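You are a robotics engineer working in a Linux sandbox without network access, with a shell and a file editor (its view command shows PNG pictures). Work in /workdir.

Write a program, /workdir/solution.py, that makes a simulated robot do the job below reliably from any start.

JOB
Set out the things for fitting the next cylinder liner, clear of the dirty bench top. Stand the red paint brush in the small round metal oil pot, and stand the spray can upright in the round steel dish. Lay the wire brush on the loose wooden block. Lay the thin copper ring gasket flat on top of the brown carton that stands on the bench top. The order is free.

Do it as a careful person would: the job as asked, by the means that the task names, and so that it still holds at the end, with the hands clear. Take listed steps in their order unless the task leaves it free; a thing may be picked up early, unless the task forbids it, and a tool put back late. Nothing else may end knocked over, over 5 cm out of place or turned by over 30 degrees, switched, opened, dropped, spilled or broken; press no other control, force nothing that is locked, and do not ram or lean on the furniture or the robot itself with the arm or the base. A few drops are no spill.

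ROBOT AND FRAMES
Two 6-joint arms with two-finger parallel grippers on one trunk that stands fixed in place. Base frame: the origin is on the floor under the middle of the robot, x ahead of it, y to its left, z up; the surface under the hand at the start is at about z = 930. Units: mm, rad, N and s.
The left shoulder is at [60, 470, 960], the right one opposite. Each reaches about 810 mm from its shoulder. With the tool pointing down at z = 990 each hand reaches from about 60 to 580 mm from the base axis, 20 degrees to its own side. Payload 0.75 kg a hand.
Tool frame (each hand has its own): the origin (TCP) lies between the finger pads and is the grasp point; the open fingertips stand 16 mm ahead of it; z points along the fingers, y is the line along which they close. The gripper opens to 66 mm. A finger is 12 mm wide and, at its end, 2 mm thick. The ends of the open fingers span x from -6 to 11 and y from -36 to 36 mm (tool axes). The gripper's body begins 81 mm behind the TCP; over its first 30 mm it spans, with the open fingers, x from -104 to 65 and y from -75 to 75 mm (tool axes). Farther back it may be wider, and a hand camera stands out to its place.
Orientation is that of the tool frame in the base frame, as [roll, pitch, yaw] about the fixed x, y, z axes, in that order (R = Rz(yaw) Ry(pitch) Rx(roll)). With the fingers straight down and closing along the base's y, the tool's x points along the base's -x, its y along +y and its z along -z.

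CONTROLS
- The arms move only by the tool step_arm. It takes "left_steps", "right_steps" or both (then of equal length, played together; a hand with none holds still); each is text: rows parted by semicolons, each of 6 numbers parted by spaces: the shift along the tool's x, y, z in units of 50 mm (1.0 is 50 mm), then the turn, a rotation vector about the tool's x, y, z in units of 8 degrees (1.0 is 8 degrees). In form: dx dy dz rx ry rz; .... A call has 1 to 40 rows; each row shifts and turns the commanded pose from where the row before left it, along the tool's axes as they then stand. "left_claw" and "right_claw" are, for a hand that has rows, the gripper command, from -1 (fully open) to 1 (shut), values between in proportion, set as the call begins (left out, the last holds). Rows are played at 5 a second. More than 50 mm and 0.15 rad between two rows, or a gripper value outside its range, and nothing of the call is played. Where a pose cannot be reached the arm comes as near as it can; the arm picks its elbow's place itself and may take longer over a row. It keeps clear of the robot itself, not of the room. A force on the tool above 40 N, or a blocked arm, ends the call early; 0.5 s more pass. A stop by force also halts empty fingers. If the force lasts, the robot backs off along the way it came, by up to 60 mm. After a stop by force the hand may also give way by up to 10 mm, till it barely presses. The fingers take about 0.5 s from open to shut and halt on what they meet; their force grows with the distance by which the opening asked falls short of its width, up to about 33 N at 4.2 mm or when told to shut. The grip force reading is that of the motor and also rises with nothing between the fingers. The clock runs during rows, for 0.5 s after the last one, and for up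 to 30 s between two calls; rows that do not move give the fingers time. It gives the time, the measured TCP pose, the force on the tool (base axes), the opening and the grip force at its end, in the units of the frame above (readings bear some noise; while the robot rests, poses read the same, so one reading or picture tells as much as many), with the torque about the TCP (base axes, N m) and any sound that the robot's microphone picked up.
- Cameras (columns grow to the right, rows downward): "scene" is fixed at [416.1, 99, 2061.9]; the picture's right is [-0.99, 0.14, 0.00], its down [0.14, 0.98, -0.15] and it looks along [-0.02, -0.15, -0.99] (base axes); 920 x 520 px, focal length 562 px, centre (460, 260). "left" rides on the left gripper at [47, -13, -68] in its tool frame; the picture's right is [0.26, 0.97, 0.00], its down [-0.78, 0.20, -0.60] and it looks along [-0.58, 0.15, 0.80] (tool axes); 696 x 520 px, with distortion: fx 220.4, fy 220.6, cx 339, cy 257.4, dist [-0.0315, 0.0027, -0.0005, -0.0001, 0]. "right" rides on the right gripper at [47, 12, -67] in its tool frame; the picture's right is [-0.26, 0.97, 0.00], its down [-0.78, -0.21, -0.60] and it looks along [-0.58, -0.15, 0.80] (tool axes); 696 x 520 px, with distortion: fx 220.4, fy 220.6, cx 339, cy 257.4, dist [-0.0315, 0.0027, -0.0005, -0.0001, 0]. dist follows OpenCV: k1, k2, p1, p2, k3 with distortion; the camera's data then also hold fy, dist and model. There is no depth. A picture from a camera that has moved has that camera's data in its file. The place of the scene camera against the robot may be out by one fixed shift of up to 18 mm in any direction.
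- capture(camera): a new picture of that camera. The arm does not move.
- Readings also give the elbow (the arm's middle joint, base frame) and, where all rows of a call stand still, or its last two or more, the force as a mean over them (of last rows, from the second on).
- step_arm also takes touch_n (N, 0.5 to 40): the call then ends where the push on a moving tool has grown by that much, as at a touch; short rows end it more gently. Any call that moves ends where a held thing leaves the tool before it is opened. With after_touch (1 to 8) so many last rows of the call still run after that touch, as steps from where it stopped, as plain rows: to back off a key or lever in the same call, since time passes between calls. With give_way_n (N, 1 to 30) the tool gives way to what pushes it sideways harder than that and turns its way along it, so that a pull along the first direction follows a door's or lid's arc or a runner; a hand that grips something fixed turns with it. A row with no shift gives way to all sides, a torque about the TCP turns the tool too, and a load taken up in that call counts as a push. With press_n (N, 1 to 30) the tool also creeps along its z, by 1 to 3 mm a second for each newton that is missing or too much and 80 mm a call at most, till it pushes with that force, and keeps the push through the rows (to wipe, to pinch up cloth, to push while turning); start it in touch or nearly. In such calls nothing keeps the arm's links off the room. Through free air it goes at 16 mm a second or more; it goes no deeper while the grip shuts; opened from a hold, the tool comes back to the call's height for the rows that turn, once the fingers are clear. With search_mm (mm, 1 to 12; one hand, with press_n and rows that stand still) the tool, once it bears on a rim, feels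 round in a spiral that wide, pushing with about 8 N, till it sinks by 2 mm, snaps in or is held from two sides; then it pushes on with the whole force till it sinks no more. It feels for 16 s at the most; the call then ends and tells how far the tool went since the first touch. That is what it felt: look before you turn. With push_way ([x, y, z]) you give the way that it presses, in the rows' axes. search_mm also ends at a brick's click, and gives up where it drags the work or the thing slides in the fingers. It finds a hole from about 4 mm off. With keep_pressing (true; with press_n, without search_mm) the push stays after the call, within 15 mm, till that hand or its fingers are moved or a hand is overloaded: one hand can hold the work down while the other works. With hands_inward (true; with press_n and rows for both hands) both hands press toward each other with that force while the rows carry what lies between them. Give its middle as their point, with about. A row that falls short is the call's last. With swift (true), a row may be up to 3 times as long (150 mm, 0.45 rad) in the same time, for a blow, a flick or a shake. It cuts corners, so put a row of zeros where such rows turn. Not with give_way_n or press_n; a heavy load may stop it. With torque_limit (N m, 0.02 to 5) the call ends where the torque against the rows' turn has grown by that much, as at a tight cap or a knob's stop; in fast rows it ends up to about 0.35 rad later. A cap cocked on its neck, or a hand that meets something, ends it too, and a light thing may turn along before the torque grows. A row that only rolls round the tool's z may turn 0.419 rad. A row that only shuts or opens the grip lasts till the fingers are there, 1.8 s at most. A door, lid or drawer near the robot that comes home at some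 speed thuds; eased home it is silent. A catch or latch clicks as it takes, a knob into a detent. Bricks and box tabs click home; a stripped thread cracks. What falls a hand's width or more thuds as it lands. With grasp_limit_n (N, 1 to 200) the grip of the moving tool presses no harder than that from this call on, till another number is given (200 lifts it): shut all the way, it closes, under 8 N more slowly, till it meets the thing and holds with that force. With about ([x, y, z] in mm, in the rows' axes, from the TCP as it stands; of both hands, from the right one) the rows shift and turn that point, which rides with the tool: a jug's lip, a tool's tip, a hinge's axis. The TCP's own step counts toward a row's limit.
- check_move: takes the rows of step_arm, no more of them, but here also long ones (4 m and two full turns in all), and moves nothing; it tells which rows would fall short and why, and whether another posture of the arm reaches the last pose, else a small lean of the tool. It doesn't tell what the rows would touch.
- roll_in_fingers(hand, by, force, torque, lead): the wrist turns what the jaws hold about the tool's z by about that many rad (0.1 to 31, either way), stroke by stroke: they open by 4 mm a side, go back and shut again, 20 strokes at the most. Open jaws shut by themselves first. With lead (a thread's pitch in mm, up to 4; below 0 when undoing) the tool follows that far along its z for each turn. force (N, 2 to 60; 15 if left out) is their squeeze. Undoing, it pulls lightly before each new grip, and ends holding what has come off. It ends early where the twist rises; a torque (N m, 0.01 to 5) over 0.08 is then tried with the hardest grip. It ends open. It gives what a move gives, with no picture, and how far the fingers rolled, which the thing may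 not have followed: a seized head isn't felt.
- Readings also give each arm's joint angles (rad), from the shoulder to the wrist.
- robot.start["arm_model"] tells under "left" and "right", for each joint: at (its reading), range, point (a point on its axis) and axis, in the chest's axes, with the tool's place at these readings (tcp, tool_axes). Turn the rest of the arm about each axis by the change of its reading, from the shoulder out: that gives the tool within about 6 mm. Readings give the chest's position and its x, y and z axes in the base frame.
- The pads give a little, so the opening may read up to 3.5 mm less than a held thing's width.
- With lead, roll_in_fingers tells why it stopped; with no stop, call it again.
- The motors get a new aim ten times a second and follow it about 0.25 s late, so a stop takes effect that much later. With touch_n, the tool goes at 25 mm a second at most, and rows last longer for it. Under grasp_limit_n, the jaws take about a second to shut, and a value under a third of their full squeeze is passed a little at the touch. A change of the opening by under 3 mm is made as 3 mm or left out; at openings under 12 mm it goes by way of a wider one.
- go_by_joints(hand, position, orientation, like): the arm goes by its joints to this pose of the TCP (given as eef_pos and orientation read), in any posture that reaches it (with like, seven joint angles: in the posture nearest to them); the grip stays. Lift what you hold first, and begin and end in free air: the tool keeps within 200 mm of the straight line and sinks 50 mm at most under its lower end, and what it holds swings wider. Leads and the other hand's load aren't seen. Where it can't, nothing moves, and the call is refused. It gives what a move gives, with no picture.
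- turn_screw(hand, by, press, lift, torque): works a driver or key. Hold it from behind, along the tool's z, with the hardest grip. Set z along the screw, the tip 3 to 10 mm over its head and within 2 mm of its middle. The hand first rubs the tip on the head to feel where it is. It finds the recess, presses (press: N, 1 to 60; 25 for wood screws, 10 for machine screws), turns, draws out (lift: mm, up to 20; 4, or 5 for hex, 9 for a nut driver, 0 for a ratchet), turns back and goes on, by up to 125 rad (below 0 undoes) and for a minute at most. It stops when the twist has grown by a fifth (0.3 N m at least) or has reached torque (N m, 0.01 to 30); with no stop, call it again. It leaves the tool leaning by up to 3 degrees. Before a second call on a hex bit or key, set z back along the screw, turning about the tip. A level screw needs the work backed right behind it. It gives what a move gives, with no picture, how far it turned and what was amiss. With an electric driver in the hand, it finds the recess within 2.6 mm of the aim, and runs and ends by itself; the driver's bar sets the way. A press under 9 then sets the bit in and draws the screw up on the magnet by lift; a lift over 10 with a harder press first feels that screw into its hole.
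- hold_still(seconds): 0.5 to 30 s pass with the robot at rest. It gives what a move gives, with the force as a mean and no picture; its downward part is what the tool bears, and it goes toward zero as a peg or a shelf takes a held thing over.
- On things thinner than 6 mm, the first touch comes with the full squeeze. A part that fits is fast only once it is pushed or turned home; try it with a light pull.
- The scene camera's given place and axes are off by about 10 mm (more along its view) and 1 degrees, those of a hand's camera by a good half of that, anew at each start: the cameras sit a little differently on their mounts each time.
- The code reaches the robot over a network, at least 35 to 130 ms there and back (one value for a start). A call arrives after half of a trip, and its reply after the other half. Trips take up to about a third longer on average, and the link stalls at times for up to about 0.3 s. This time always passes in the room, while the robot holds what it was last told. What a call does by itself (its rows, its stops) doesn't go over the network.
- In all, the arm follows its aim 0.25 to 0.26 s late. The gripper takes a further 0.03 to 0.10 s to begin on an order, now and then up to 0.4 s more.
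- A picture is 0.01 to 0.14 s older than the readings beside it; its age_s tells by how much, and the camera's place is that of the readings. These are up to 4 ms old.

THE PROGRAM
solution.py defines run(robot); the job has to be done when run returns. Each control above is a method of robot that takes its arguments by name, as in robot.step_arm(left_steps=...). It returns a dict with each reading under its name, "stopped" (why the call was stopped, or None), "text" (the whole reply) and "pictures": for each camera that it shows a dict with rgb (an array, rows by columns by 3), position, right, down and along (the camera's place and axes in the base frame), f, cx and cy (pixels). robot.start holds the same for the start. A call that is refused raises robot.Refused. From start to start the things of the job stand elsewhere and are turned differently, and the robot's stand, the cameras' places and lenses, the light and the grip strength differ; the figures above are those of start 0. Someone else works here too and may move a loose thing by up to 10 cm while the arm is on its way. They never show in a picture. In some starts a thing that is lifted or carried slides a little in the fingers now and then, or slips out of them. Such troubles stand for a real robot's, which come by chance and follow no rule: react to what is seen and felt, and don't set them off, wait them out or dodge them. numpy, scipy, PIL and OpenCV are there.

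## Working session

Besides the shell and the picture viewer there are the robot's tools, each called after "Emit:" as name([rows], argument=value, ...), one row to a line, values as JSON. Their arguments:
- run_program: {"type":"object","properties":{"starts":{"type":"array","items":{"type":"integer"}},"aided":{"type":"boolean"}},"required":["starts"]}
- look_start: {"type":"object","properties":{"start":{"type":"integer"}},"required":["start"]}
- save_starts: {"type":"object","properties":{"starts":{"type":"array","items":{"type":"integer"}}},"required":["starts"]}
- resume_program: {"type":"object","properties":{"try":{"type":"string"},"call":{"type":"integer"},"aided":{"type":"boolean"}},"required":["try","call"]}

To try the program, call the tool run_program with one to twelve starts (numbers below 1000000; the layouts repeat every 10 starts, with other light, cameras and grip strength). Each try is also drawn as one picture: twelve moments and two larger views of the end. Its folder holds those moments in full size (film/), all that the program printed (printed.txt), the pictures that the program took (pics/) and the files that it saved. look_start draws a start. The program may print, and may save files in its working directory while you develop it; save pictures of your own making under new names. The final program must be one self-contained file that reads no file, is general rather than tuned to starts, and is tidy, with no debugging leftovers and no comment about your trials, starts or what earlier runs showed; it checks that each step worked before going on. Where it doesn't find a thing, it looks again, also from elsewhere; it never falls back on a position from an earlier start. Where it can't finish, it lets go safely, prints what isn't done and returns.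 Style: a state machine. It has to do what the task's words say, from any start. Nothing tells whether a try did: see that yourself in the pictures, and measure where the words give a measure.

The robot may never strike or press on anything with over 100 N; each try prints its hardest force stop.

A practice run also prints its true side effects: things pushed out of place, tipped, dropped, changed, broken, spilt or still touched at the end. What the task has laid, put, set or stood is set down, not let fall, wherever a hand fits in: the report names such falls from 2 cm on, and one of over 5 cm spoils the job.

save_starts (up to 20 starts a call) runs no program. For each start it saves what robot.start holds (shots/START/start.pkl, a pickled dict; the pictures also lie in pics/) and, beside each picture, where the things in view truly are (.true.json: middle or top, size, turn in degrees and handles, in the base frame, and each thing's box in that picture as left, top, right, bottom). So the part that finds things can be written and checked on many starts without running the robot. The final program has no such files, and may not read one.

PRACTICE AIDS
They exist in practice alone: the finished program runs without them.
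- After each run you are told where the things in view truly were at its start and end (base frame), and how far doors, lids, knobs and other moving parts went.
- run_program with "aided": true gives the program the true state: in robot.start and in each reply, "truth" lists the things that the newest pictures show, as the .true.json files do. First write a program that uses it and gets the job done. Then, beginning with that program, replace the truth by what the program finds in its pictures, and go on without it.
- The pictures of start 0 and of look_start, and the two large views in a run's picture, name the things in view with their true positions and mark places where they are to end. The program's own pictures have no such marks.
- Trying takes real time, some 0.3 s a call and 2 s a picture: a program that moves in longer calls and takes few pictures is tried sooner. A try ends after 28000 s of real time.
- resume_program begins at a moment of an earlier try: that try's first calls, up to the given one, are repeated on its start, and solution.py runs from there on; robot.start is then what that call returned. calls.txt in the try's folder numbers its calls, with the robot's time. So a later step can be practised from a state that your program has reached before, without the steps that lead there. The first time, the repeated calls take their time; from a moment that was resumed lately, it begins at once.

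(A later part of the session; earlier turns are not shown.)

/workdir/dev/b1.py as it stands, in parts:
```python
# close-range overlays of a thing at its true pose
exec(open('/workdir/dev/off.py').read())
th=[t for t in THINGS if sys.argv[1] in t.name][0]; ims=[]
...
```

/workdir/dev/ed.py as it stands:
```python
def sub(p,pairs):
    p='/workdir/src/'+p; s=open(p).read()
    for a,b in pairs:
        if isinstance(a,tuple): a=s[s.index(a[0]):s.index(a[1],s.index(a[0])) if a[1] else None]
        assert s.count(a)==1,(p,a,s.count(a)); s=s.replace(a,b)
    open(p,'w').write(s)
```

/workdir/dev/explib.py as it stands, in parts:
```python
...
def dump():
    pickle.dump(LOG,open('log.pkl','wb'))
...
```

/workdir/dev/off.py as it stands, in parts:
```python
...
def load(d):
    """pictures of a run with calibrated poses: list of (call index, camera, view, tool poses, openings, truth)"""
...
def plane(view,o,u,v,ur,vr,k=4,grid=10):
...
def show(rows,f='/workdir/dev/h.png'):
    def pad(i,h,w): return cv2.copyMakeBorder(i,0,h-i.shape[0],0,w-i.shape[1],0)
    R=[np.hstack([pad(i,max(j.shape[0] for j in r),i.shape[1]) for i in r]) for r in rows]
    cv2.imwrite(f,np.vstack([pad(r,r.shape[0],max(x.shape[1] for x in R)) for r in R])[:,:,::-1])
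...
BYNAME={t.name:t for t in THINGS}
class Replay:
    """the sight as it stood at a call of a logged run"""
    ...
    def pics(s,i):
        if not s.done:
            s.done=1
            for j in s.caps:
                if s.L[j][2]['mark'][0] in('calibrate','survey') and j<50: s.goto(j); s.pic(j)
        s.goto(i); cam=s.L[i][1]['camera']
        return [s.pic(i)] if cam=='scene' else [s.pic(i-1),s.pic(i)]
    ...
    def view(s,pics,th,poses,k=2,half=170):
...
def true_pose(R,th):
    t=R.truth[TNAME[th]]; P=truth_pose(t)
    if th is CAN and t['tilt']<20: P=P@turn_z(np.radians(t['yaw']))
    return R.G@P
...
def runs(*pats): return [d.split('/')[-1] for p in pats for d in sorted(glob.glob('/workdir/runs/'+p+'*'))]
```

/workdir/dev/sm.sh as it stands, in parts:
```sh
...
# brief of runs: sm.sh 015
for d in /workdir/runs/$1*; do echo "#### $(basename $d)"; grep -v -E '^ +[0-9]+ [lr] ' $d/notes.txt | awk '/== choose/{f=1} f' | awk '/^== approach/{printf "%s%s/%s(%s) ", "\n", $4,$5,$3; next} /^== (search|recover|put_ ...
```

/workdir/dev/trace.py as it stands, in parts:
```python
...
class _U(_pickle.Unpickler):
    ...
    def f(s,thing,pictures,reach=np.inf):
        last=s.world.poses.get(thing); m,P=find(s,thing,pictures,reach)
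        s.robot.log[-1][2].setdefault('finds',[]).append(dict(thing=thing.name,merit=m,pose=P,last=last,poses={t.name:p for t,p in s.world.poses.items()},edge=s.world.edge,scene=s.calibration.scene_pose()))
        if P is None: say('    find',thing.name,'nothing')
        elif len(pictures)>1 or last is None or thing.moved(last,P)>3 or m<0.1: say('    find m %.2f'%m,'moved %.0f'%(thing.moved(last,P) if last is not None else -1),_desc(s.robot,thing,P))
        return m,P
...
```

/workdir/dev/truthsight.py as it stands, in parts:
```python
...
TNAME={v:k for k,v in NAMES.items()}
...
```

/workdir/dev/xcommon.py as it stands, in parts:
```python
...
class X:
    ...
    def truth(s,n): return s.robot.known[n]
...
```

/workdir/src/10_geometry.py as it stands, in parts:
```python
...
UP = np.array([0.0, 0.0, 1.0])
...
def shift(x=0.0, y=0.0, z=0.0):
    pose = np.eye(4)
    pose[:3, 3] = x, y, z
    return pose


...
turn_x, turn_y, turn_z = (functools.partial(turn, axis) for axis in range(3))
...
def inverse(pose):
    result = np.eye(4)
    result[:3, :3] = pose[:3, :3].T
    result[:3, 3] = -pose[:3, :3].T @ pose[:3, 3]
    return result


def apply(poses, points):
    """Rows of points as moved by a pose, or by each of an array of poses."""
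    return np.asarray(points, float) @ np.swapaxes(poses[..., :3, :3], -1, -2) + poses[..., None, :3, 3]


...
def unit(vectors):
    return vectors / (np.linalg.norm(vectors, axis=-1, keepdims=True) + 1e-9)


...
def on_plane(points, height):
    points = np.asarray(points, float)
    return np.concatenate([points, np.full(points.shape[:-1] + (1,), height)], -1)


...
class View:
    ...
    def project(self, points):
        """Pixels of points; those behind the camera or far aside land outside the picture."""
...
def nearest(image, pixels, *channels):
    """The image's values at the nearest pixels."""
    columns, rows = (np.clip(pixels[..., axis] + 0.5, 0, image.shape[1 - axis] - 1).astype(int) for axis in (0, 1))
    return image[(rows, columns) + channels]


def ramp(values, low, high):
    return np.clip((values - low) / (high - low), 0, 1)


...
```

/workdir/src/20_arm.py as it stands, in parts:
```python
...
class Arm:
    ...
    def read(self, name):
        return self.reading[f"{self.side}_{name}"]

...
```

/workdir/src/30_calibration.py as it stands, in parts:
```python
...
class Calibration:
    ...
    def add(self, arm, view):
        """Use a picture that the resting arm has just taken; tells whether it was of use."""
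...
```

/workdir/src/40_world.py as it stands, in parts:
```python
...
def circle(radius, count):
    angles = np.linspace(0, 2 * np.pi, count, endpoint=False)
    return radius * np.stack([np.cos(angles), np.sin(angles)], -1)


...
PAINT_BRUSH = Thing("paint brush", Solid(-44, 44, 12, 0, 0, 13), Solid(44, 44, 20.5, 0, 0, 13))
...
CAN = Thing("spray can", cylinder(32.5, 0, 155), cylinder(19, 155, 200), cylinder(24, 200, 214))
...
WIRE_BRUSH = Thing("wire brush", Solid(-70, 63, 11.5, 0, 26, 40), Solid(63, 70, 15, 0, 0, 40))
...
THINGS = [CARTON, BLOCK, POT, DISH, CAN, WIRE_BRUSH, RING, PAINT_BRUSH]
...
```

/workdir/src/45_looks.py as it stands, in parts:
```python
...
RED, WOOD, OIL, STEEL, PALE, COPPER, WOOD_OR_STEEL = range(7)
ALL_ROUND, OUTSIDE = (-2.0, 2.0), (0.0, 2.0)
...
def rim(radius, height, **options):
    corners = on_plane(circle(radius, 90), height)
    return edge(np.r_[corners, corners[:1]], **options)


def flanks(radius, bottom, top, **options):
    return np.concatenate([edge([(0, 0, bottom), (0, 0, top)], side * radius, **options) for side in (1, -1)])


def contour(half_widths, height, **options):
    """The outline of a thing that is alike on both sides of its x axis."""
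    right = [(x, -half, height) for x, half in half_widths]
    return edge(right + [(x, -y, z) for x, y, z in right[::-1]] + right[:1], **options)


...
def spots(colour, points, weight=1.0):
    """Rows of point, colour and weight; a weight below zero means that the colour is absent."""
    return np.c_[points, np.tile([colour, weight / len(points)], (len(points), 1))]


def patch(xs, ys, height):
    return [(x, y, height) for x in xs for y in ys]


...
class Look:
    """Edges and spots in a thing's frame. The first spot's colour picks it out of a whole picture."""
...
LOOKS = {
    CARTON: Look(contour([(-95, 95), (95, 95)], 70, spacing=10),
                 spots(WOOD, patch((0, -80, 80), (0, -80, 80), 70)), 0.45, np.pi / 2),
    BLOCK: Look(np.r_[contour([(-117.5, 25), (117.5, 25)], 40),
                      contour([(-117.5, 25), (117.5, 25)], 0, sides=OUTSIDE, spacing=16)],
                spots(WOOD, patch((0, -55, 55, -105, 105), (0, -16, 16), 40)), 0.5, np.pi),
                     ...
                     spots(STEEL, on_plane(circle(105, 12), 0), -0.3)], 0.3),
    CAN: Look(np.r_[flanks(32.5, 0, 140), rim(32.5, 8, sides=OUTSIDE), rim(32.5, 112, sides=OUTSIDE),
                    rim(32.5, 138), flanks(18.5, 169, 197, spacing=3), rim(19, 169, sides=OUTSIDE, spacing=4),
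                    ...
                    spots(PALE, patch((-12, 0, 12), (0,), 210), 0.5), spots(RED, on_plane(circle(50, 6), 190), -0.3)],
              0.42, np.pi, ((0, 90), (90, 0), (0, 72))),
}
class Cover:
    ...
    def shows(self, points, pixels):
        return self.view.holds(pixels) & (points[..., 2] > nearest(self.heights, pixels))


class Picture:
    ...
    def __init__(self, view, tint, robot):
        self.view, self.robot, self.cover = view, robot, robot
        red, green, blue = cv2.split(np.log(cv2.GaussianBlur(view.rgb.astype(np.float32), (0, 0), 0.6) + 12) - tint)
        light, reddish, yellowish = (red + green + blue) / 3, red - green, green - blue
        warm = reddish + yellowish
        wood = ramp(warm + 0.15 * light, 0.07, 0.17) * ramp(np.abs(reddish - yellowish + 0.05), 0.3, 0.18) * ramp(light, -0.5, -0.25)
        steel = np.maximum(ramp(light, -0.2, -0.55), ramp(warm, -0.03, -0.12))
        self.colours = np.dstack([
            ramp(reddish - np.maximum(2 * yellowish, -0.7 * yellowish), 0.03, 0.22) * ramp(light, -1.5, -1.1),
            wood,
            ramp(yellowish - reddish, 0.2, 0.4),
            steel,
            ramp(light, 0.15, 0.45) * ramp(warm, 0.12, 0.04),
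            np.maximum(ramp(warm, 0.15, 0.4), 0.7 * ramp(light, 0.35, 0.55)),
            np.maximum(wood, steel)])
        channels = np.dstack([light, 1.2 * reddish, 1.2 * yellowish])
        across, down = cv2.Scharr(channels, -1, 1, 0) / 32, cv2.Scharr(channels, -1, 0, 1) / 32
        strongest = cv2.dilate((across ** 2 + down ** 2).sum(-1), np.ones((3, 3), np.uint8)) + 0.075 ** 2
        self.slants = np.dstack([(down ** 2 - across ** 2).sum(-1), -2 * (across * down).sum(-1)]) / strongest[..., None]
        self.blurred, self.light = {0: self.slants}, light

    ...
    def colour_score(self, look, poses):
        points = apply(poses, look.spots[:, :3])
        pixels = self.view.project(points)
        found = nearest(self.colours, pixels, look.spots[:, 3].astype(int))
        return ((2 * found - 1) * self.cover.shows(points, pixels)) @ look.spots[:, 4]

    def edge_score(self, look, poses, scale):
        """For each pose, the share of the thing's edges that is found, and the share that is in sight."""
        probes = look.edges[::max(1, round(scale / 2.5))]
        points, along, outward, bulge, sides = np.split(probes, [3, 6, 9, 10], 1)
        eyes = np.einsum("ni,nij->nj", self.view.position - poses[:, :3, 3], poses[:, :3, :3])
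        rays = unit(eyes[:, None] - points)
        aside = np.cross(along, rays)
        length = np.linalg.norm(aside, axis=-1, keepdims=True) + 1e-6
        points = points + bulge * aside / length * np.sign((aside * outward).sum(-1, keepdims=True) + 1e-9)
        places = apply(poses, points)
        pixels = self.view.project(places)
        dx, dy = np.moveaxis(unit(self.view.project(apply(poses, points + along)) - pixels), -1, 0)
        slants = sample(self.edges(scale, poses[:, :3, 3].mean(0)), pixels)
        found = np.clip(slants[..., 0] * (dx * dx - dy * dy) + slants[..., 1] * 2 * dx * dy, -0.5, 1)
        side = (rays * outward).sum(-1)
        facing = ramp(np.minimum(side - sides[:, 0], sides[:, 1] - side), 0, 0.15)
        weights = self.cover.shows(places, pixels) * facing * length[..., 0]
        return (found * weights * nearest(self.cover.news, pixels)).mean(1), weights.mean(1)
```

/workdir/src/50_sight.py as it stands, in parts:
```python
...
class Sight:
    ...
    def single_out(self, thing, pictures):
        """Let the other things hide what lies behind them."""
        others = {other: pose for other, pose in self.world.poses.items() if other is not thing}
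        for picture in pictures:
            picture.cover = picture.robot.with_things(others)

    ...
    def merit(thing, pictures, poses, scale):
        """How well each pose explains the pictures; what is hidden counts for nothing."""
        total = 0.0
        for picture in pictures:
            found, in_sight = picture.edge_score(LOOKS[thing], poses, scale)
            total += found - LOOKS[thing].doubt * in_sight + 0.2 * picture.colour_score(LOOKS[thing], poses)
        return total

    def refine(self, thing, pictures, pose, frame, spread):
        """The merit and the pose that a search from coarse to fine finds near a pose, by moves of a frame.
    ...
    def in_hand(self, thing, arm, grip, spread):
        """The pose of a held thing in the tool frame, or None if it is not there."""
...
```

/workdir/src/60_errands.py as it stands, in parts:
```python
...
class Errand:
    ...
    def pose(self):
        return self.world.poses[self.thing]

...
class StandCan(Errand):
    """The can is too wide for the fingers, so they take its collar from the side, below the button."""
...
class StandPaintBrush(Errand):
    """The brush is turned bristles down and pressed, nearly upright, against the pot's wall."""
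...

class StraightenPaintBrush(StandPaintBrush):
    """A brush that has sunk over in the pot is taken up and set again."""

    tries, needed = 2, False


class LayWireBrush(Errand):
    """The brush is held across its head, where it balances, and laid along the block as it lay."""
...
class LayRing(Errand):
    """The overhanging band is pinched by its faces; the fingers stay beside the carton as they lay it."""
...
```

View /workdir/dev/h.png

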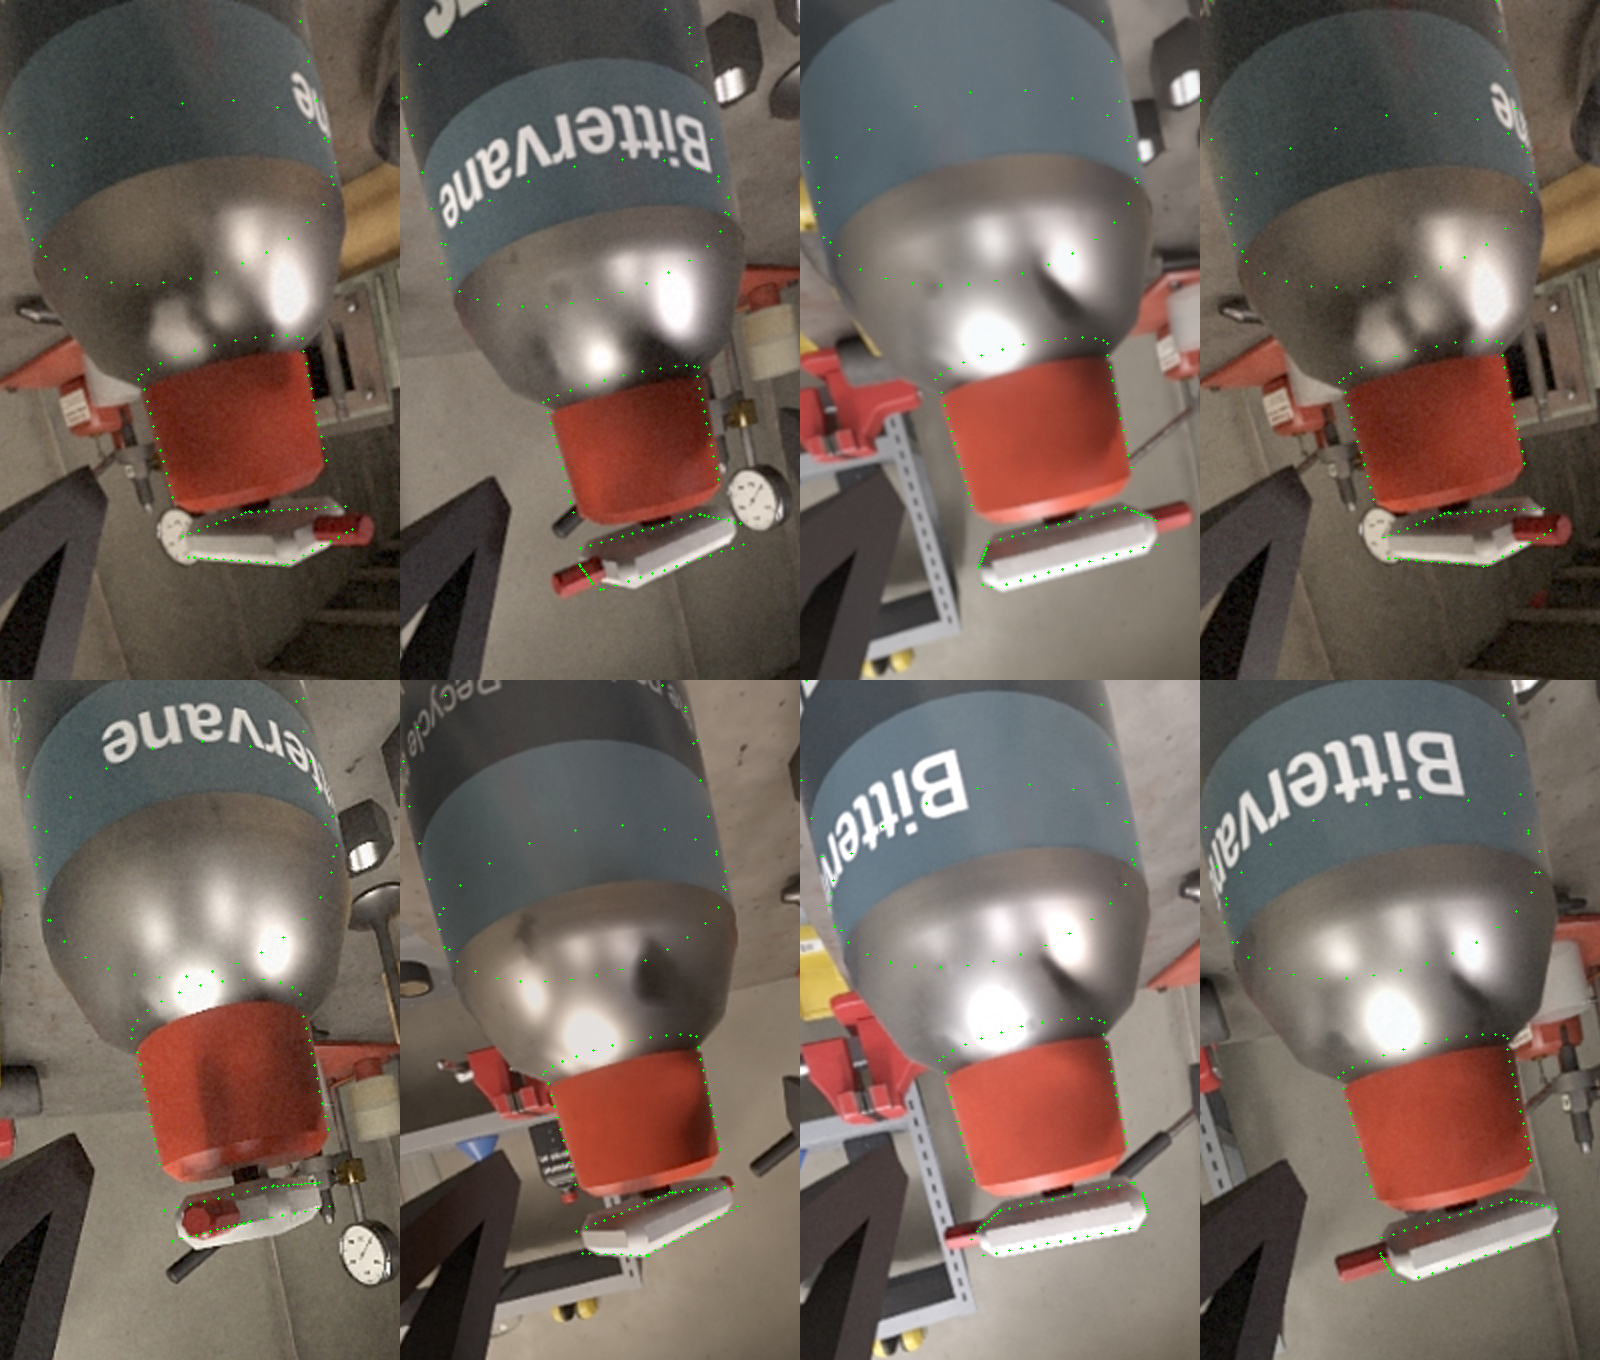

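```bash
cd /workdir && python3 - <<'E'
exec(open('dev/ed.py').read())
sub('45_looks.py',[("""        rays = unit(eyes[:, None] - points)
        aside = np.cross(along, rays)
        length = np.linalg.norm(aside, axis=-1, keepdims=True) + 1e-6
        points = points + bulge * aside / length * np.sign((aside * outward).sum(-1, keepdims=True) + 1e-9)
""","""        rays = eyes[:, None] - points
        aside = np.cross(along, rays)
        tangent = np.sqrt(np.maximum((aside ** 2).sum(-1, keepdims=True) - bulge ** 2, 1))
        points = points + bulge * aside / tangent * np.sign((aside * outward).sum(-1, keepdims=True) + 1e-9)
        rays = unit(rays)
"""),("* facing * length[..., 0]","* facing * np.linalg.norm(np.cross(along, rays), axis=-1)")])
E
cat > dev/b2.py <<'E'
exec(open('/workdir/dev/off.py').read())
th=CAN; data=[]
for run in runs('014','015'):
    R=Replay(run); n=0
    for i in R.caps:
        rec=R.L[i][2]
        if rec['mark'][0] in('approach','grasp') and [f for f in rec.get('finds',[]) if f['thing']==th.name] and n<2:
            n+=1; pics=R.pics(i); R.S.single_out(th,pics); P0=true_pose(R,th)
            keep=LOOKS[CAN]; LOOKS[CAN]=Look(np.r_[flanks(18.5,172,196,spacing=2),flanks(32.5,60,140,spacing=5)],keep.spots*[1,1,1,1,0],0)
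            m,P=R.S.refine(th,pics[1:],P0,P0,np.array([1.5,1.5,0,0,0,0])); LOOKS[CAN]=keep
            data.append((pics[1],P))
def sc(e): 
    r=np.array([p.edge_score(Look(e,None,0),P[None],0.6) for p,P in data])[:,:,0]; return r[:,0].sum()/(r[:,1].sum()+1e-6)
print('rim 32.5',[(z,round(sc(rim(32.5,z,sides=(0.3,2),spacing=3)),2)) for z in range(104,156,1)])
print('rim 18.5',[(z,round(sc(rim(18.5,z,sides=(0.3,2),spacing=2)),2)) for z in range(165,203,1)])
for z in range(20,200,8):
    rs=np.arange(12,37,0.5); s=[sc(flanks(r,z-3,z+3,spacing=2)) for r in rs]; print(z,rs[np.argmax(s)],round(max(s),2),end=' | ')
p,P=data[5]; 
ims=[plane(p.view,P[:3,3],unit(np.cross(UP,p.view.position-P[:3,3])),UP,(-45,45),(60,225),k=4) for p,P in data[4:12:2]]
show([ims])
E
python3 dev/b2.py
```

```text
rim 32.5 [(104, np.float64(0.07)), (105, np.float64(-0.02)), (106, np.float64(-0.03)), (107, np.float64(-0.04)), (108, np.float64(0.04)), (109, np.float64(0.05)), (110, np.float64(0.0)), (111, np.float64(0.07)), (112, np.float64(0.09)), (113, np.float64(0.07)), (114, np.float64(0.02)), (115, np.float64(0.0)), (116, np.float64(0.0)), (117, np.float64(-0.01)), (118, np.float64(-0.01)), (119, np.float64(0.0)), (120, np.float64(-0.0)), (121, np.float64(0.03)), (122, np.float64(0.22)), (123, np.float64(0.31)), (124, np.float64(0.12)), (125, np.float64(0.01)), (126, np.float64(-0.0)), (127, np.float64(-0.0)), (128, np.float64(0.01)), (129, np.float64(0.07)), (130, np.float64(0.01)), (131, np.float64(-0.01)), (132, np.float64(-0.02)), (133, np.float64(-0.04)), (134, np.float64(-0.05)), (135, np.float64(-0.02)), (136, np.float64(0.07)), (137, np.float64(0.03)), (138, np.float64(0.02)), (139, np.float64(0.01)), (140, np.float64(-0.0)), (141, np.float64(-0.0)), (142, np.float64(-0.0)), (143, np.float64(0.01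)), (144, np.float64(0.1)), (145, np.float64(0.35)), (146, np.float64(0.24)), (147, np.float64(0.04)), (148, np.float64(-0.0)), (149, np.float64(0.01)), (150, np.float64(0.06)), (151, np.float64(0.14)), (152, np.float64(0.2)), (153, np.float64(0.17)), (154, np.float64(0.04)), (155, np.float64(-0.03))]
rim 18.5 [(165, np.float64(-0.08)), (166, np.float64(-0.07)), (167, np.float64(-0.07)), (168, np.float64(-0.05)), (169, np.float64(0.01)), (170, np.float64(0.15)), (171, np.float64(0.39)), (172, np.float64(0.56)), (173, np.float64(0.2)), (174, np.float64(0.02)), (175, np.float64(0.01)), (176, np.float64(-0.01)), (177, np.float64(-0.0)), (178, np.float64(-0.01)), (179, np.float64(-0.01)), (180, np.float64(-0.01)), (181, np.float64(-0.01)), (182, np.float64(-0.02)), (183, np.float64(-0.02)), (184, np.float64(-0.02)), (185, np.float64(-0.02)), (186, np.float64(-0.02)), (187, np.float64(-0.01)), (188, np.float64(-0.02)), (189, np.float64(-0.02)), (190, np.float64(-0.02)), (191, np.float64(-0.03)), (192, np.float64(-0.02)), (193, np.float64(-0.03)), (194, np.float64(-0.02)), (195, np.float64(0.12)), (196, np.float64(0.33)), (197, np.float64(0.15)), (198, np.float64(0.06)), (199, np.float64(0.26)), (200, np.float64(0.33)), (201, np.float64(0.29)), (202, np.float64(0.19))]
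20 12.0 0.0 | 28 12.0 0.0 | 36 12.0 0.0 | 44 32.0 0.67 | 52 30.5 0.35 | 60 32.5 0.41 | 68 33.0 0.41 | 76 32.5 0.41 | 84 32.5 0.44 | 92 32.5 0.42 | 100 32.5 0.43 | 108 33.0 0.52 | 116 33.0 0.41 | 124 33.0 0.4 | 132 32.5 0.37 | 140 33.0 0.41 | 148 21.5 0.28 | 156 22.5 0.28 | 164 26.5 0.14 | 172 19.0 0.52 | 180 18.5 0.72 | 188 18.0 0.7 | 196 18.0 0.43 | 
```

```bash
cd /workdir && cat > dev/b3.py <<'E'
exec(open('/workdir/dev/off.py').read())
for spec in sys.argv[1:]:
    run,i,name=spec.split(':'); R=Replay(run); i=int(i); th=[t for t in THINGS if name in t.name][0]
    pics=R.pics(i); R.S.single_out(th,pics); P=true_pose(R,th)
    for p in pics:
        pts=apply(P,LOOKS[th].spots[:,:3]); px=p.view.project(pts)
        print(spec,'tint',np.exp(np.median(R.S.tints[None if p.view.focal[0]>400 else R.arms[R.L[i][1]['camera']]],0))-12)
        print('  ',' '.join('%d/%d/%d:%.1f%s'%(*nearest(p.view.rgb,x),nearest(p.colours,x,int(s[3])),'' if v else 'H') for x,s,v in zip(px,LOOKS[th].spots,p.cover.shows(pts,px))))
E
python3 dev/b3.py 014_start3:52:can 015_start6:53:can 015_start6:262:pot 015_start7:223:pot
```

```text
014_start3:52:can tint [103.   85.5  72.5]
   68/30/23:1.0 133/86/75:0.8 216/192/176:0.0 226/203/187:0.0 129/100/92:0.1 88/19/11:1.0 115/27/17:1.0 128/34/22:1.0 112/31/21:1.0 170/152/140:1.0 225/201/184:1.0 218/195/177:1.0 102/89/73:0.0 24/16/9:0.0H 92/76/63:0.0 91/74/61:0.0 104/96/94:0.0 77/66/55:0.0
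014_start3:52:can tint [127. 104.  91.]
   85/23/14:1.0 77/21/10:1.0 64/17/10:0.8 71/17/10:0.8 65/17/8:0.7 89/24/14:1.0 104/23/12:1.0 118/29/17:1.0 102/28/15:1.0 40/26/22:0.0 105/90/80:0.0 116/103/90:0.0 101/29/15:1.0 16/13/11:0.0H 20/16/13:0.0H 96/26/16:1.0 59/49/39:0.0 20/20/13:0.0H
015_start6:53:can tint [131.  117.5 102.5]
   55/22/15:1.0 95/34/25:1.0 176/166/154:0.0 175/165/155:0.0 94/61/54:1.0 96/39/30:1.0 64/28/21:1.0 40/10/4:0.5H 76/21/12:0.9H 132/116/105:0.0 175/165/156:0.6 179/169/157:0.6 40/37/35:0.0H 141/134/129:0.0H 104/92/80:0.0 116/105/93:0.0 79/72/64:0.0 26/23/22:0.0H
015_start6:53:can tint [123. 111.  96.]
   106/29/16:1.0 156/47/27:1.0 148/40/24:1.0 74/21/13:1.0 94/30/17:1.0 60/19/11:0.8 52/19/13:0.8 64/15/8:0.8 101/29/17:1.0 142/132/121:0.0 97/90/80:0.0 69/13/11:0.0 150/32/29:1.0 22/16/11:0.0H 91/34/25:1.0 92/83/67:0.0H 14/13/10:0.0H 98/28/18:1.0
015_start6:262:pot tint [131.  117.5 102.5]
   33/27/15:0.0 20/14/7:0.0H 25/20/13:0.0 26/21/13:0.0 38/29/15:0.0 53/48/44:0.0H 73/62/53:0.0H
015_start6:262:pot tint [123. 111.  96.]
   38/29/16:0.0H 23/20/16:0.0H 27/24/13:0.0H 24/19/16:0.0H 77/64/25:1.0H 68/61/56:0.0H 51/52/44:0.0H
015_start7:223:pot tint [135.5 118.5 105. ]
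   26/18/15:0.0H 33/25/9:0.4 30/22/14:0.0 24/19/14:0.0 31/23/14:0.0 136/112/88:0.0H 29/23/13:0.0
015_start7:223:pot tint [107.49  89.    73.99]
   95/80/66:0.0H 14/14/21:0.0H 23/52/114:0.0H 94/78/65:0.0H 87/71/60:0.0H 87/71/60:0.0H 93/77/64:0.0H
```

```bash
cd /workdir && python3 - <<'E'
exec(open('dev/ed.py').read())
sub('45_looks.py',[(("    CAN: Look(","              0.42, np.pi, ((0, 90)"),"""    CAN: Look(np.r_[flanks(32.5, 0, 146), rim(32.5, 4, sides=OUTSIDE, spacing=10),
                    rim(32.5, 123, sides=OUTSIDE, spacing=14), rim(32.5, 145.3, sides=(-0.4, 2), spacing=10),
                    flanks(18.4, 172, 196, spacing=2), rim(18.6, 171.7, sides=(-0.4, 2), spacing=3.5),
                    contour([(-19.5, 13), (19.5, 13)], 209.5, bulge=3.5, spacing=4)],
              np.r_[spots(RED, on_plane(np.r_[[(0, 0)], circle(15, 8)], 182), 0.7),
                    spots(PALE, patch((-12, 0, 12), (0,), 210), 0.4), spots(RED, on_plane(circle(30, 6), 110), -0.3)],
"""),
("""        channels = np.dstack([light""","""        gloom = ramp(light, -0.7, -1.0)[..., None] * np.isin(np.arange(7), (RED, WOOD, OIL, COPPER))
        self.colours = np.maximum(self.colours, 0.5 * gloom, dtype=np.float32)
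        channels = np.dstack([light""")])
E
cat > dev/b4.py <<'E'
# scores of the true poses, and of empty places near them, in all logged looks
exec(open('/workdir/dev/off.py').read())
out=[]; rng=np.random.default_rng(0)
for run in runs(*sys.argv[2:]):
    R=Replay(run); seen=set()
    for i in R.caps:
        rec=R.L[i][2]
        if i<44 or not rec.get('finds') or i>260: continue
        pics=R.pics(i)
        for f in rec['finds']:
            th=BYNAME[f['thing']]; t=R.truth[TNAME[th]]; key=(th.name,tuple(t['centre']),len(pics)>1 and i)
            if key in seen: continue
            seen.add(key); R.w.poses={BYNAME[k]:v for k,v in f['poses'].items()}
            P0=true_pose(R,th); c=lambda P:apply(P,[0,0,th.height/2])[0]
            if t['tilt']>3:
                if np.linalg.norm(c(P0)-c(f['pose']))>8: continue
                P0=f['pose']
            elif th in(WIRE_BRUSH,PAINT_BRUSH) and np.dot(P0[:3,0],f['pose'][:3,0])<0: P0=P0@turn_z(np.pi)
            if th is CAN: P0=P0@turn_z(np.radians(-38))
            R.S.single_out(th,pics)
            m,P=R.S.refine(th,pics,P0,P0,np.array([1.5,1.5,0,0,0,0.1 if th is CAN else 0.01]))
            E=np.array([shift(*(rng.uniform(65,100)*d))@P for d in circle(1,8)])
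            Q=np.r_[[P],E]
            out.append(dict(run=run,i=i,thing=th.name,state=rec['mark'][0],errand=rec['mark'][1],off=np.linalg.norm((P-P0)[:3,3]),pose=P,
               e1=np.array([p.edge_score(LOOKS[th],Q,1) for p in pics]),e2=np.array([p.edge_score(LOOKS[th],Q,2.5) for p in pics]),c=np.array([p.colour_score(LOOKS[th],Q) for p in pics])))
pickle.dump(out,open(sys.argv[1],'wb'))
E
cat > dev/b5.py <<'E'
exec(open('/workdir/dev/off.py').read())
D=sum([pickle.load(open(f,'rb')) for f in sys.argv[1:]],[])
for th in THINGS:
    for two in(1,2):
        d=[x for x in D if x['thing']==th.name and len(x['c'])==two]
        if not d: continue
        def mer(x,k,e='e1'): return (x[e][:,0]-k*LOOKS[th].doubt*x[e][:,1]+0.2*x['c']).sum(0)
        M=np.array([mer(x,1) for x in d]); H=np.array([mer(x,0.5) for x in d]); o=np.argsort(M[:,0])[:3]
        print('%-12s %d n%3d merit'%(th.name,two,len(d)),np.percentile(M[:,0],[0,10,50]),'lenient',np.percentile(H[:,0],[0,10,50]),'empty',np.percentile(H[:,1:],[50,90,98]),' '.join('%s:%d'%(d[k]['run'][2:].replace('_start','/'),d[k]['i']) for k in o))
E
time (python3 dev/b4.py /tmp/a.pkl 014 015_start10 015_start3 & python3 dev/b4.py /tmp/b.pkl 015_start6 015_start7 015_start8 015_start9; wait); python3 dev/b5.py /tmp/a.pkl /tmp/b.pkl
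```

```text
carton       1 n 13 merit [0.26 0.3  0.42] lenient [0.48 0.52 0.64] empty [-0.14  0.09  0.16] 5/7:45 4/4:178 4/4:202
carton       2 n 38 merit [0.13 0.17 0.34] lenient [0.42 0.46 0.64] empty [-0.19  0.08  0.18] 4/4:173 4/4:154 4/4:191
wooden block 1 n 10 merit [0.04 0.06 0.27] lenient [0.1  0.12 0.45] empty [-0.22 -0.04  0.07] 4/4:178 4/4:202 4/4:45
wooden block 2 n 17 merit [0.01 0.06 0.2 ] lenient [0.05 0.11 0.36] empty [-0.2  -0.06  0.06] 5/7:93 5/6:169 5/9:97
oil pot      1 n 14 merit [-0.05  0.04  0.18] lenient [0.08 0.14 0.31] empty [-0.26 -0.11 -0.06] 5/9:194 5/3:215 5/3:236
oil pot      2 n 31 merit [-0.04 -0.02  0.07] lenient [0.02 0.1  0.22] empty [-0.24 -0.07 -0.02] 5/3:229 5/7:223 4/3:247
steel dish   1 n  8 merit [0.05 0.09 0.15] lenient [0.2  0.23 0.28] empty [-0.17 -0.1  -0.06] 4/4:45 5/6:45 5/9:46
steel dish   2 n 19 merit [-0.01  0.02  0.08] lenient [-0.    0.09  0.18] empty [-0.12 -0.05 -0.02] 5/8:64 5/10:62 5/10:67
spray can    1 n 16 merit [0.07 0.09 0.14] lenient [0.19 0.2  0.26] empty [-0.28 -0.21 -0.15] 5/3:72 4/3:68 5/10:76
spray can    2 n 30 merit [0.02 0.03 0.34] lenient [0.2  0.21 0.54] empty [-0.33 -0.08  0.02] 5/6:118 5/6:75 5/6:130
wire brush   1 n 19 merit [0.06 0.14 0.19] lenient [0.28 0.35 0.4 ] empty [-0.39 -0.08  0.05] 5/8:104 5/6:178 5/9:46
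wire brush   2 n 25 merit [-0.06  0.06  0.26] lenient [0.09 0.21 0.47] empty [-0.41 -0.11  0.03] 4/3:71 4/3:74 4/3:77
copper ring  1 n 34 merit [0.28 0.43 0.54] lenient [0.37 0.52 0.63] empty [-0.12 -0.07 -0.04] 5/7:45 5/7:118 5/6:194
copper ring  2 n 59 merit [0.33 0.53 0.6 ] lenient [0.42 0.63 0.72] empty [-0.14 -0.07 -0.04] 5/7:127 5/7:122 5/10:126
paint brush  1 n 19 merit [0.17 0.21 0.29] lenient [0.27 0.28 0.43] empty [-0.28 -0.2  -0.16] 5/10:45 5/9:194 5/8:210
paint brush  2 n 39 merit [0.25 0.35 0.46] lenient [0.5  0.55 0.7 ] empty [-0.35 -0.17 -0.08] 4/3:170 5/6:250 5/3:225
real	0m40.324s
user	1m14.705s
sys	0m2.572s
```

```bash
cd /workdir && cat > dev/ih3.py <<'E'
# in-hand: expected and fitted against the truth, in the tool frame
exec(open('/workdir/dev/off.py').read())
PLAY={'paint brush':StandPaintBrush.play,'spray can':StandCan.play,'wire brush':LayWireBrush.play,'copper ring':LayRing.play}
name=[n for n in PLAY if sys.argv[1] in n][0]; th=BYNAME[name]
for run in runs(*sys.argv[2:]):
    R=Replay(run); first=None
    for i in R.caps:
        rec=R.L[i][2]
        if rec['mark'][0]=='grasp': first=None
        if 'in_hand' not in rec or rec['in_hand']['thing']!=name or 'Straighten' in rec['mark'][1] or i>270: continue
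        h=rec['in_hand']; pics=R.pics(i); arm=R.arms[R.L[i][1]['camera']]; t=R.truth[TNAME[th]]
        if first is None: first=h['before']
        R.S.picture=lambda a=None,pics=pics:pics[a is not None]
        g=R.S.in_hand(th,arm,first,PLAY[name]); del R.S.picture
        def err(g):
            if g is None: return 'GONE'
            P=arm.pose@g; c=apply(P,[0,0,(199 if th is CAN else th.height)/2])[0]; tc=apply(R.G,t['centre'])[0]; s='%s'%((c-tc)@arm.pose[:3,:3]).round().astype(int)
            if th in(PAINT_BRUSH,WIRE_BRUSH):
                d=unit(R.G[:3,:3]@(np.array(t['centre'])-t['handles'][0])); s+=' rot %s'%np.degrees(np.cross(d,P[:3,0])@arm.pose[:3,:3]).round().astype(int)
            else: s+=' tilt %.0f/%d'%(np.degrees(np.arccos(min(P[2,2],1))),t['tilt'])
            return s
        R.S.single_out(th,pics)
        print(run[2:].replace('_start','/'),i,rec['mark'][0][:3],'w%.1f'%arm.opening,'exp m%.2f'%R.S.merit(th,pics,(arm.pose@first)[None],1)[0],err(first),'| fit','same' if g is first else 'GONE' if g is None else 'm%.2f '%R.S.merit(th,pics,(arm.pose@g)[None],1)[0]+err(g))
E
python3 dev/ih3.py paint 014 015 > /tmp/p.txt & python3 dev/ih3.py can 014 015 > /tmp/c.txt; wait; cat /tmp/p.txt; echo; cat /tmp/c.txt
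```

```text
4/3 178 car w19.0 exp m0.18 [-3 -1 -1] rot [ 0 -1  0] | fit m0.32 [-1  0  3] rot [ 0 -7  1]
4/4 241 car w18.6 exp m0.13 [ 6  0 -1] rot [0 1 0] | fit m0.29 [10 -1  2] rot [0 8 1]
5/10 203 car w18.2 exp m0.17 [ 1 -2 -2] rot [1 0 3] | fit m0.29 [ 4 -2 -1] rot [0 1 1]
5/10 210 set w18.2 exp m0.20 [ 1 -2 -1] rot [1 0 3] | fit m0.32 [ 5 -1  2] rot [ 0 -1  1]
5/3 168 car w18.6 exp m0.24 [-1 -1 -1] rot [ 0  0 -1] | fit m0.32 [ 0 -1  2] rot [ 0 -8  0]
5/3 174 set w18.6 exp m0.25 [-1  0 -1] rot [ 0 -1  1] | fit m0.33 [-1  1  1] rot [ 0 -3  1]
5/6 260 car w17.3 exp m0.13 [-7  3  2] rot [ 0  5 -1] | fit m0.27 [ 3  4 -1] rot [ 0 -1 -3]
5/7 221 car w18.9 exp m0.08 [-2 -2  0] rot [ 1 -1 -3] | fit m0.29 [-3  0  0] rot [ 0 -1  1]
5/7 251 car w18.5 exp m0.15 [-2  0 -1] rot [ 0 -1  0] | fit m0.23 [-2  1  1] rot [0 2 1]
5/8 195 car w18.7 exp m0.21 [-1  0 -1] rot [ 0 -1  0] | fit m0.31 [-1  0 -3] rot [0 3 0]
5/8 204 set w18.7 exp m0.26 [-2  0  0] rot [ 0 -1  0] | fit m0.33 [-2 -1  0] rot [0 2 0]
5/9 181 car w18.8 exp m0.26 [-3  0  0] rot [ 0 -1  0] | fit m0.35 [-2  0  2] rot [0 1 0]
5/9 189 set w18.8 exp m0.25 [-2  0  0] rot [0 0 0] | fit m0.34 [-1  1  1] rot [-1  3  2]

4/3 59 car w35.0 exp m-0.12 [-2 -4 -1] tilt 0/3 | fit m0.05 [ 2 -2  1] tilt 1/3
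4/4 59 car w36.3 exp m-0.09 [ 1  1 -1] tilt 0/0 | fit m0.15 [-4  1 -3] tilt 1/0
5/10 58 car w38.1 exp m-0.12 [-13  -8 -11] tilt 0/4 | fit m0.21 [-1 -3  0] tilt 3/4
5/10 65 car w38.1 exp m-0.13 [-12  -7 -11] tilt 2/4 | fit m0.26 [-1 -3  0] tilt 2/4
5/10 71 set w38.1 exp m-0.16 [-13  -8 -10] tilt 1/4 | fit m0.23 [ 0 -2 -1] tilt 3/4
5/3 59 car w36.9 exp m-0.05 [ 2 -2  0] tilt 0/1 | fit m0.08 [ 0 -1 -2] tilt 1/1
5/3 67 set w36.9 exp m-0.02 [ 2 -3  1] tilt 0/1 | fit m0.08 [-1 -1 -1] tilt 1/1
5/7 59 car w36.8 exp m0.03 [ 0  0 -2] tilt 0/0 | fit m0.14 [-1  1 -3] tilt 2/0
5/7 68 set w36.8 exp m0.03 [ 1  0 -2] tilt 2/2 | fit m0.17 [-5 -1 -4] tilt 3/2
5/8 62 car w36.4 exp m-0.00 [0 0 0] tilt 0/0 | fit m0.16 [-5 -2  6] tilt 6/0
5/8 72 set w36.4 exp m0.00 [1 0 0] tilt 1/1 | fit m0.20 [-26  -1  26] tilt 21/1
5/9 59 car w33.9 exp m-0.17 [-3  4  8] tilt 0/3 | fit m0.09 [-7  2 -1] tilt 3/3
5/9 66 car w33.9 exp m-0.10 [-4  4  8] tilt 6/4 | fit m0.19 [-12   2  -3] tilt 3/4
5/9 76 set w33.9 exp m-0.10 [-2  4 10] tilt 7/5 | fit m0.21 [-12   1  -3] tilt 3/5
```

```bash
cd /workdir && cat > dev/b6.py <<'E'
exec(open('/workdir/dev/off.py').read())
th=PAINT_BRUSH; data=[]
for run in runs('014','015'):
    R=Replay(run); n=0
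    for i in R.caps:
        rec=R.L[i][2]
        if rec['mark']in(('approach','StandPaintBrush'),('grasp','StandPaintBrush')) and [f for f in rec.get('finds',[]) if f['thing']==th.name] and n<2:
            f=rec['finds'][0]
            if f['merit']<0.25 or f['pose'][2,2]<0.9999 or R.truth['paint brush']['tilt']>3: continue
            n+=1; pics=R.pics(i); R.S.single_out(th,pics)
            m,P=R.S.refine(th,pics[1:],f['pose'],f['pose'],np.array([1.5,1.5,0,0,0,0.01]))
            data.append((pics[1],P,run,i))
pickle.dump([(p.view,P) for p,P,_,_ in data],open('/tmp/pb.pkl','wb'))
ims=[]
for p,P,run,i in data[:12:2]+data[1:5:2]:
    im=plane(p.view,apply(P,[0,0,7])[0],P[:3,0],P[:3,1],(-96,96),(-28,28),k=4)
    e=LOOKS[th].edges; q=e[:,:3]+e[:,9:10]*e[:,6:9]
    for x,y,z in q: cv2.circle(im,(int((x+96)*4),int((28-y)*4)),1,(255,0,255),-1)
    ims.append(im); print(run,i,(inverse(P)@np.r_[p.view.position,1])[:3].round())
show([ims[a:a+2] for a in range(0,len(ims),2)])
E
python3 dev/b6.py
```

```text
Traceback (most recent call last):
  File "/workdir/dev/b6.py", line 9, in <module>
    if f['merit']<0.25 or f['pose'][2,2]<0.9999 or R.truth['paint brush']['tilt']>3: continue
                                                   ^^^^^^^
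AttributeError: 'Replay' object has no attribute 'truth'
```

View /workdir/dev/h.png

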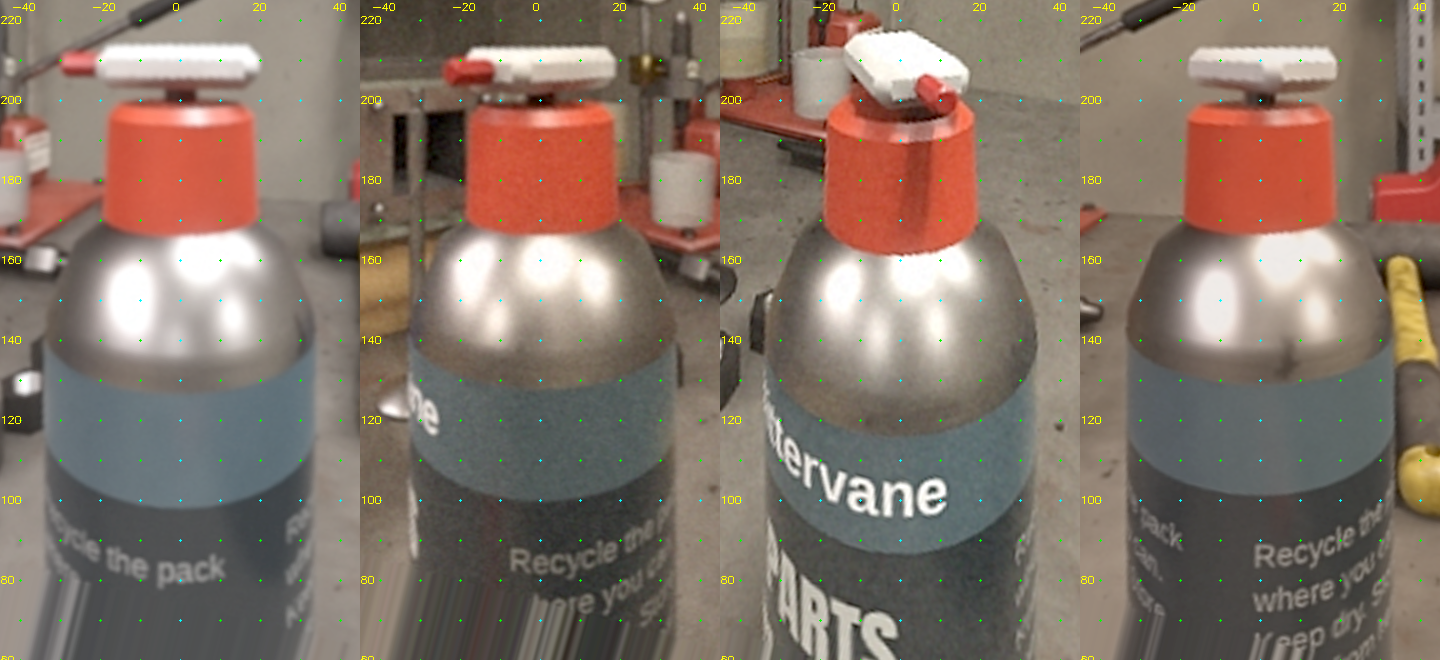

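```bash
cd /workdir && sed -i "s/ or R.truth\['paint brush'\]\['tilt'\]>3: continue/ or i>260: continue/" dev/b6.py && python3 dev/b6.py
```

```text
014_start3 167 [-31. -14. 163.]
014_start4 225 [-153.  -16.  120.]
015_start10 173 [-111.   17.  138.]
015_start3 156 [-28. -13. 164.]
015_start6 246 [-110.    8.  144.]
015_start7 206 [-29. -16. 168.]
014_start3 170 [-18. -18. 117.]
014_start4 232 [-127.  -16.   82.]
```

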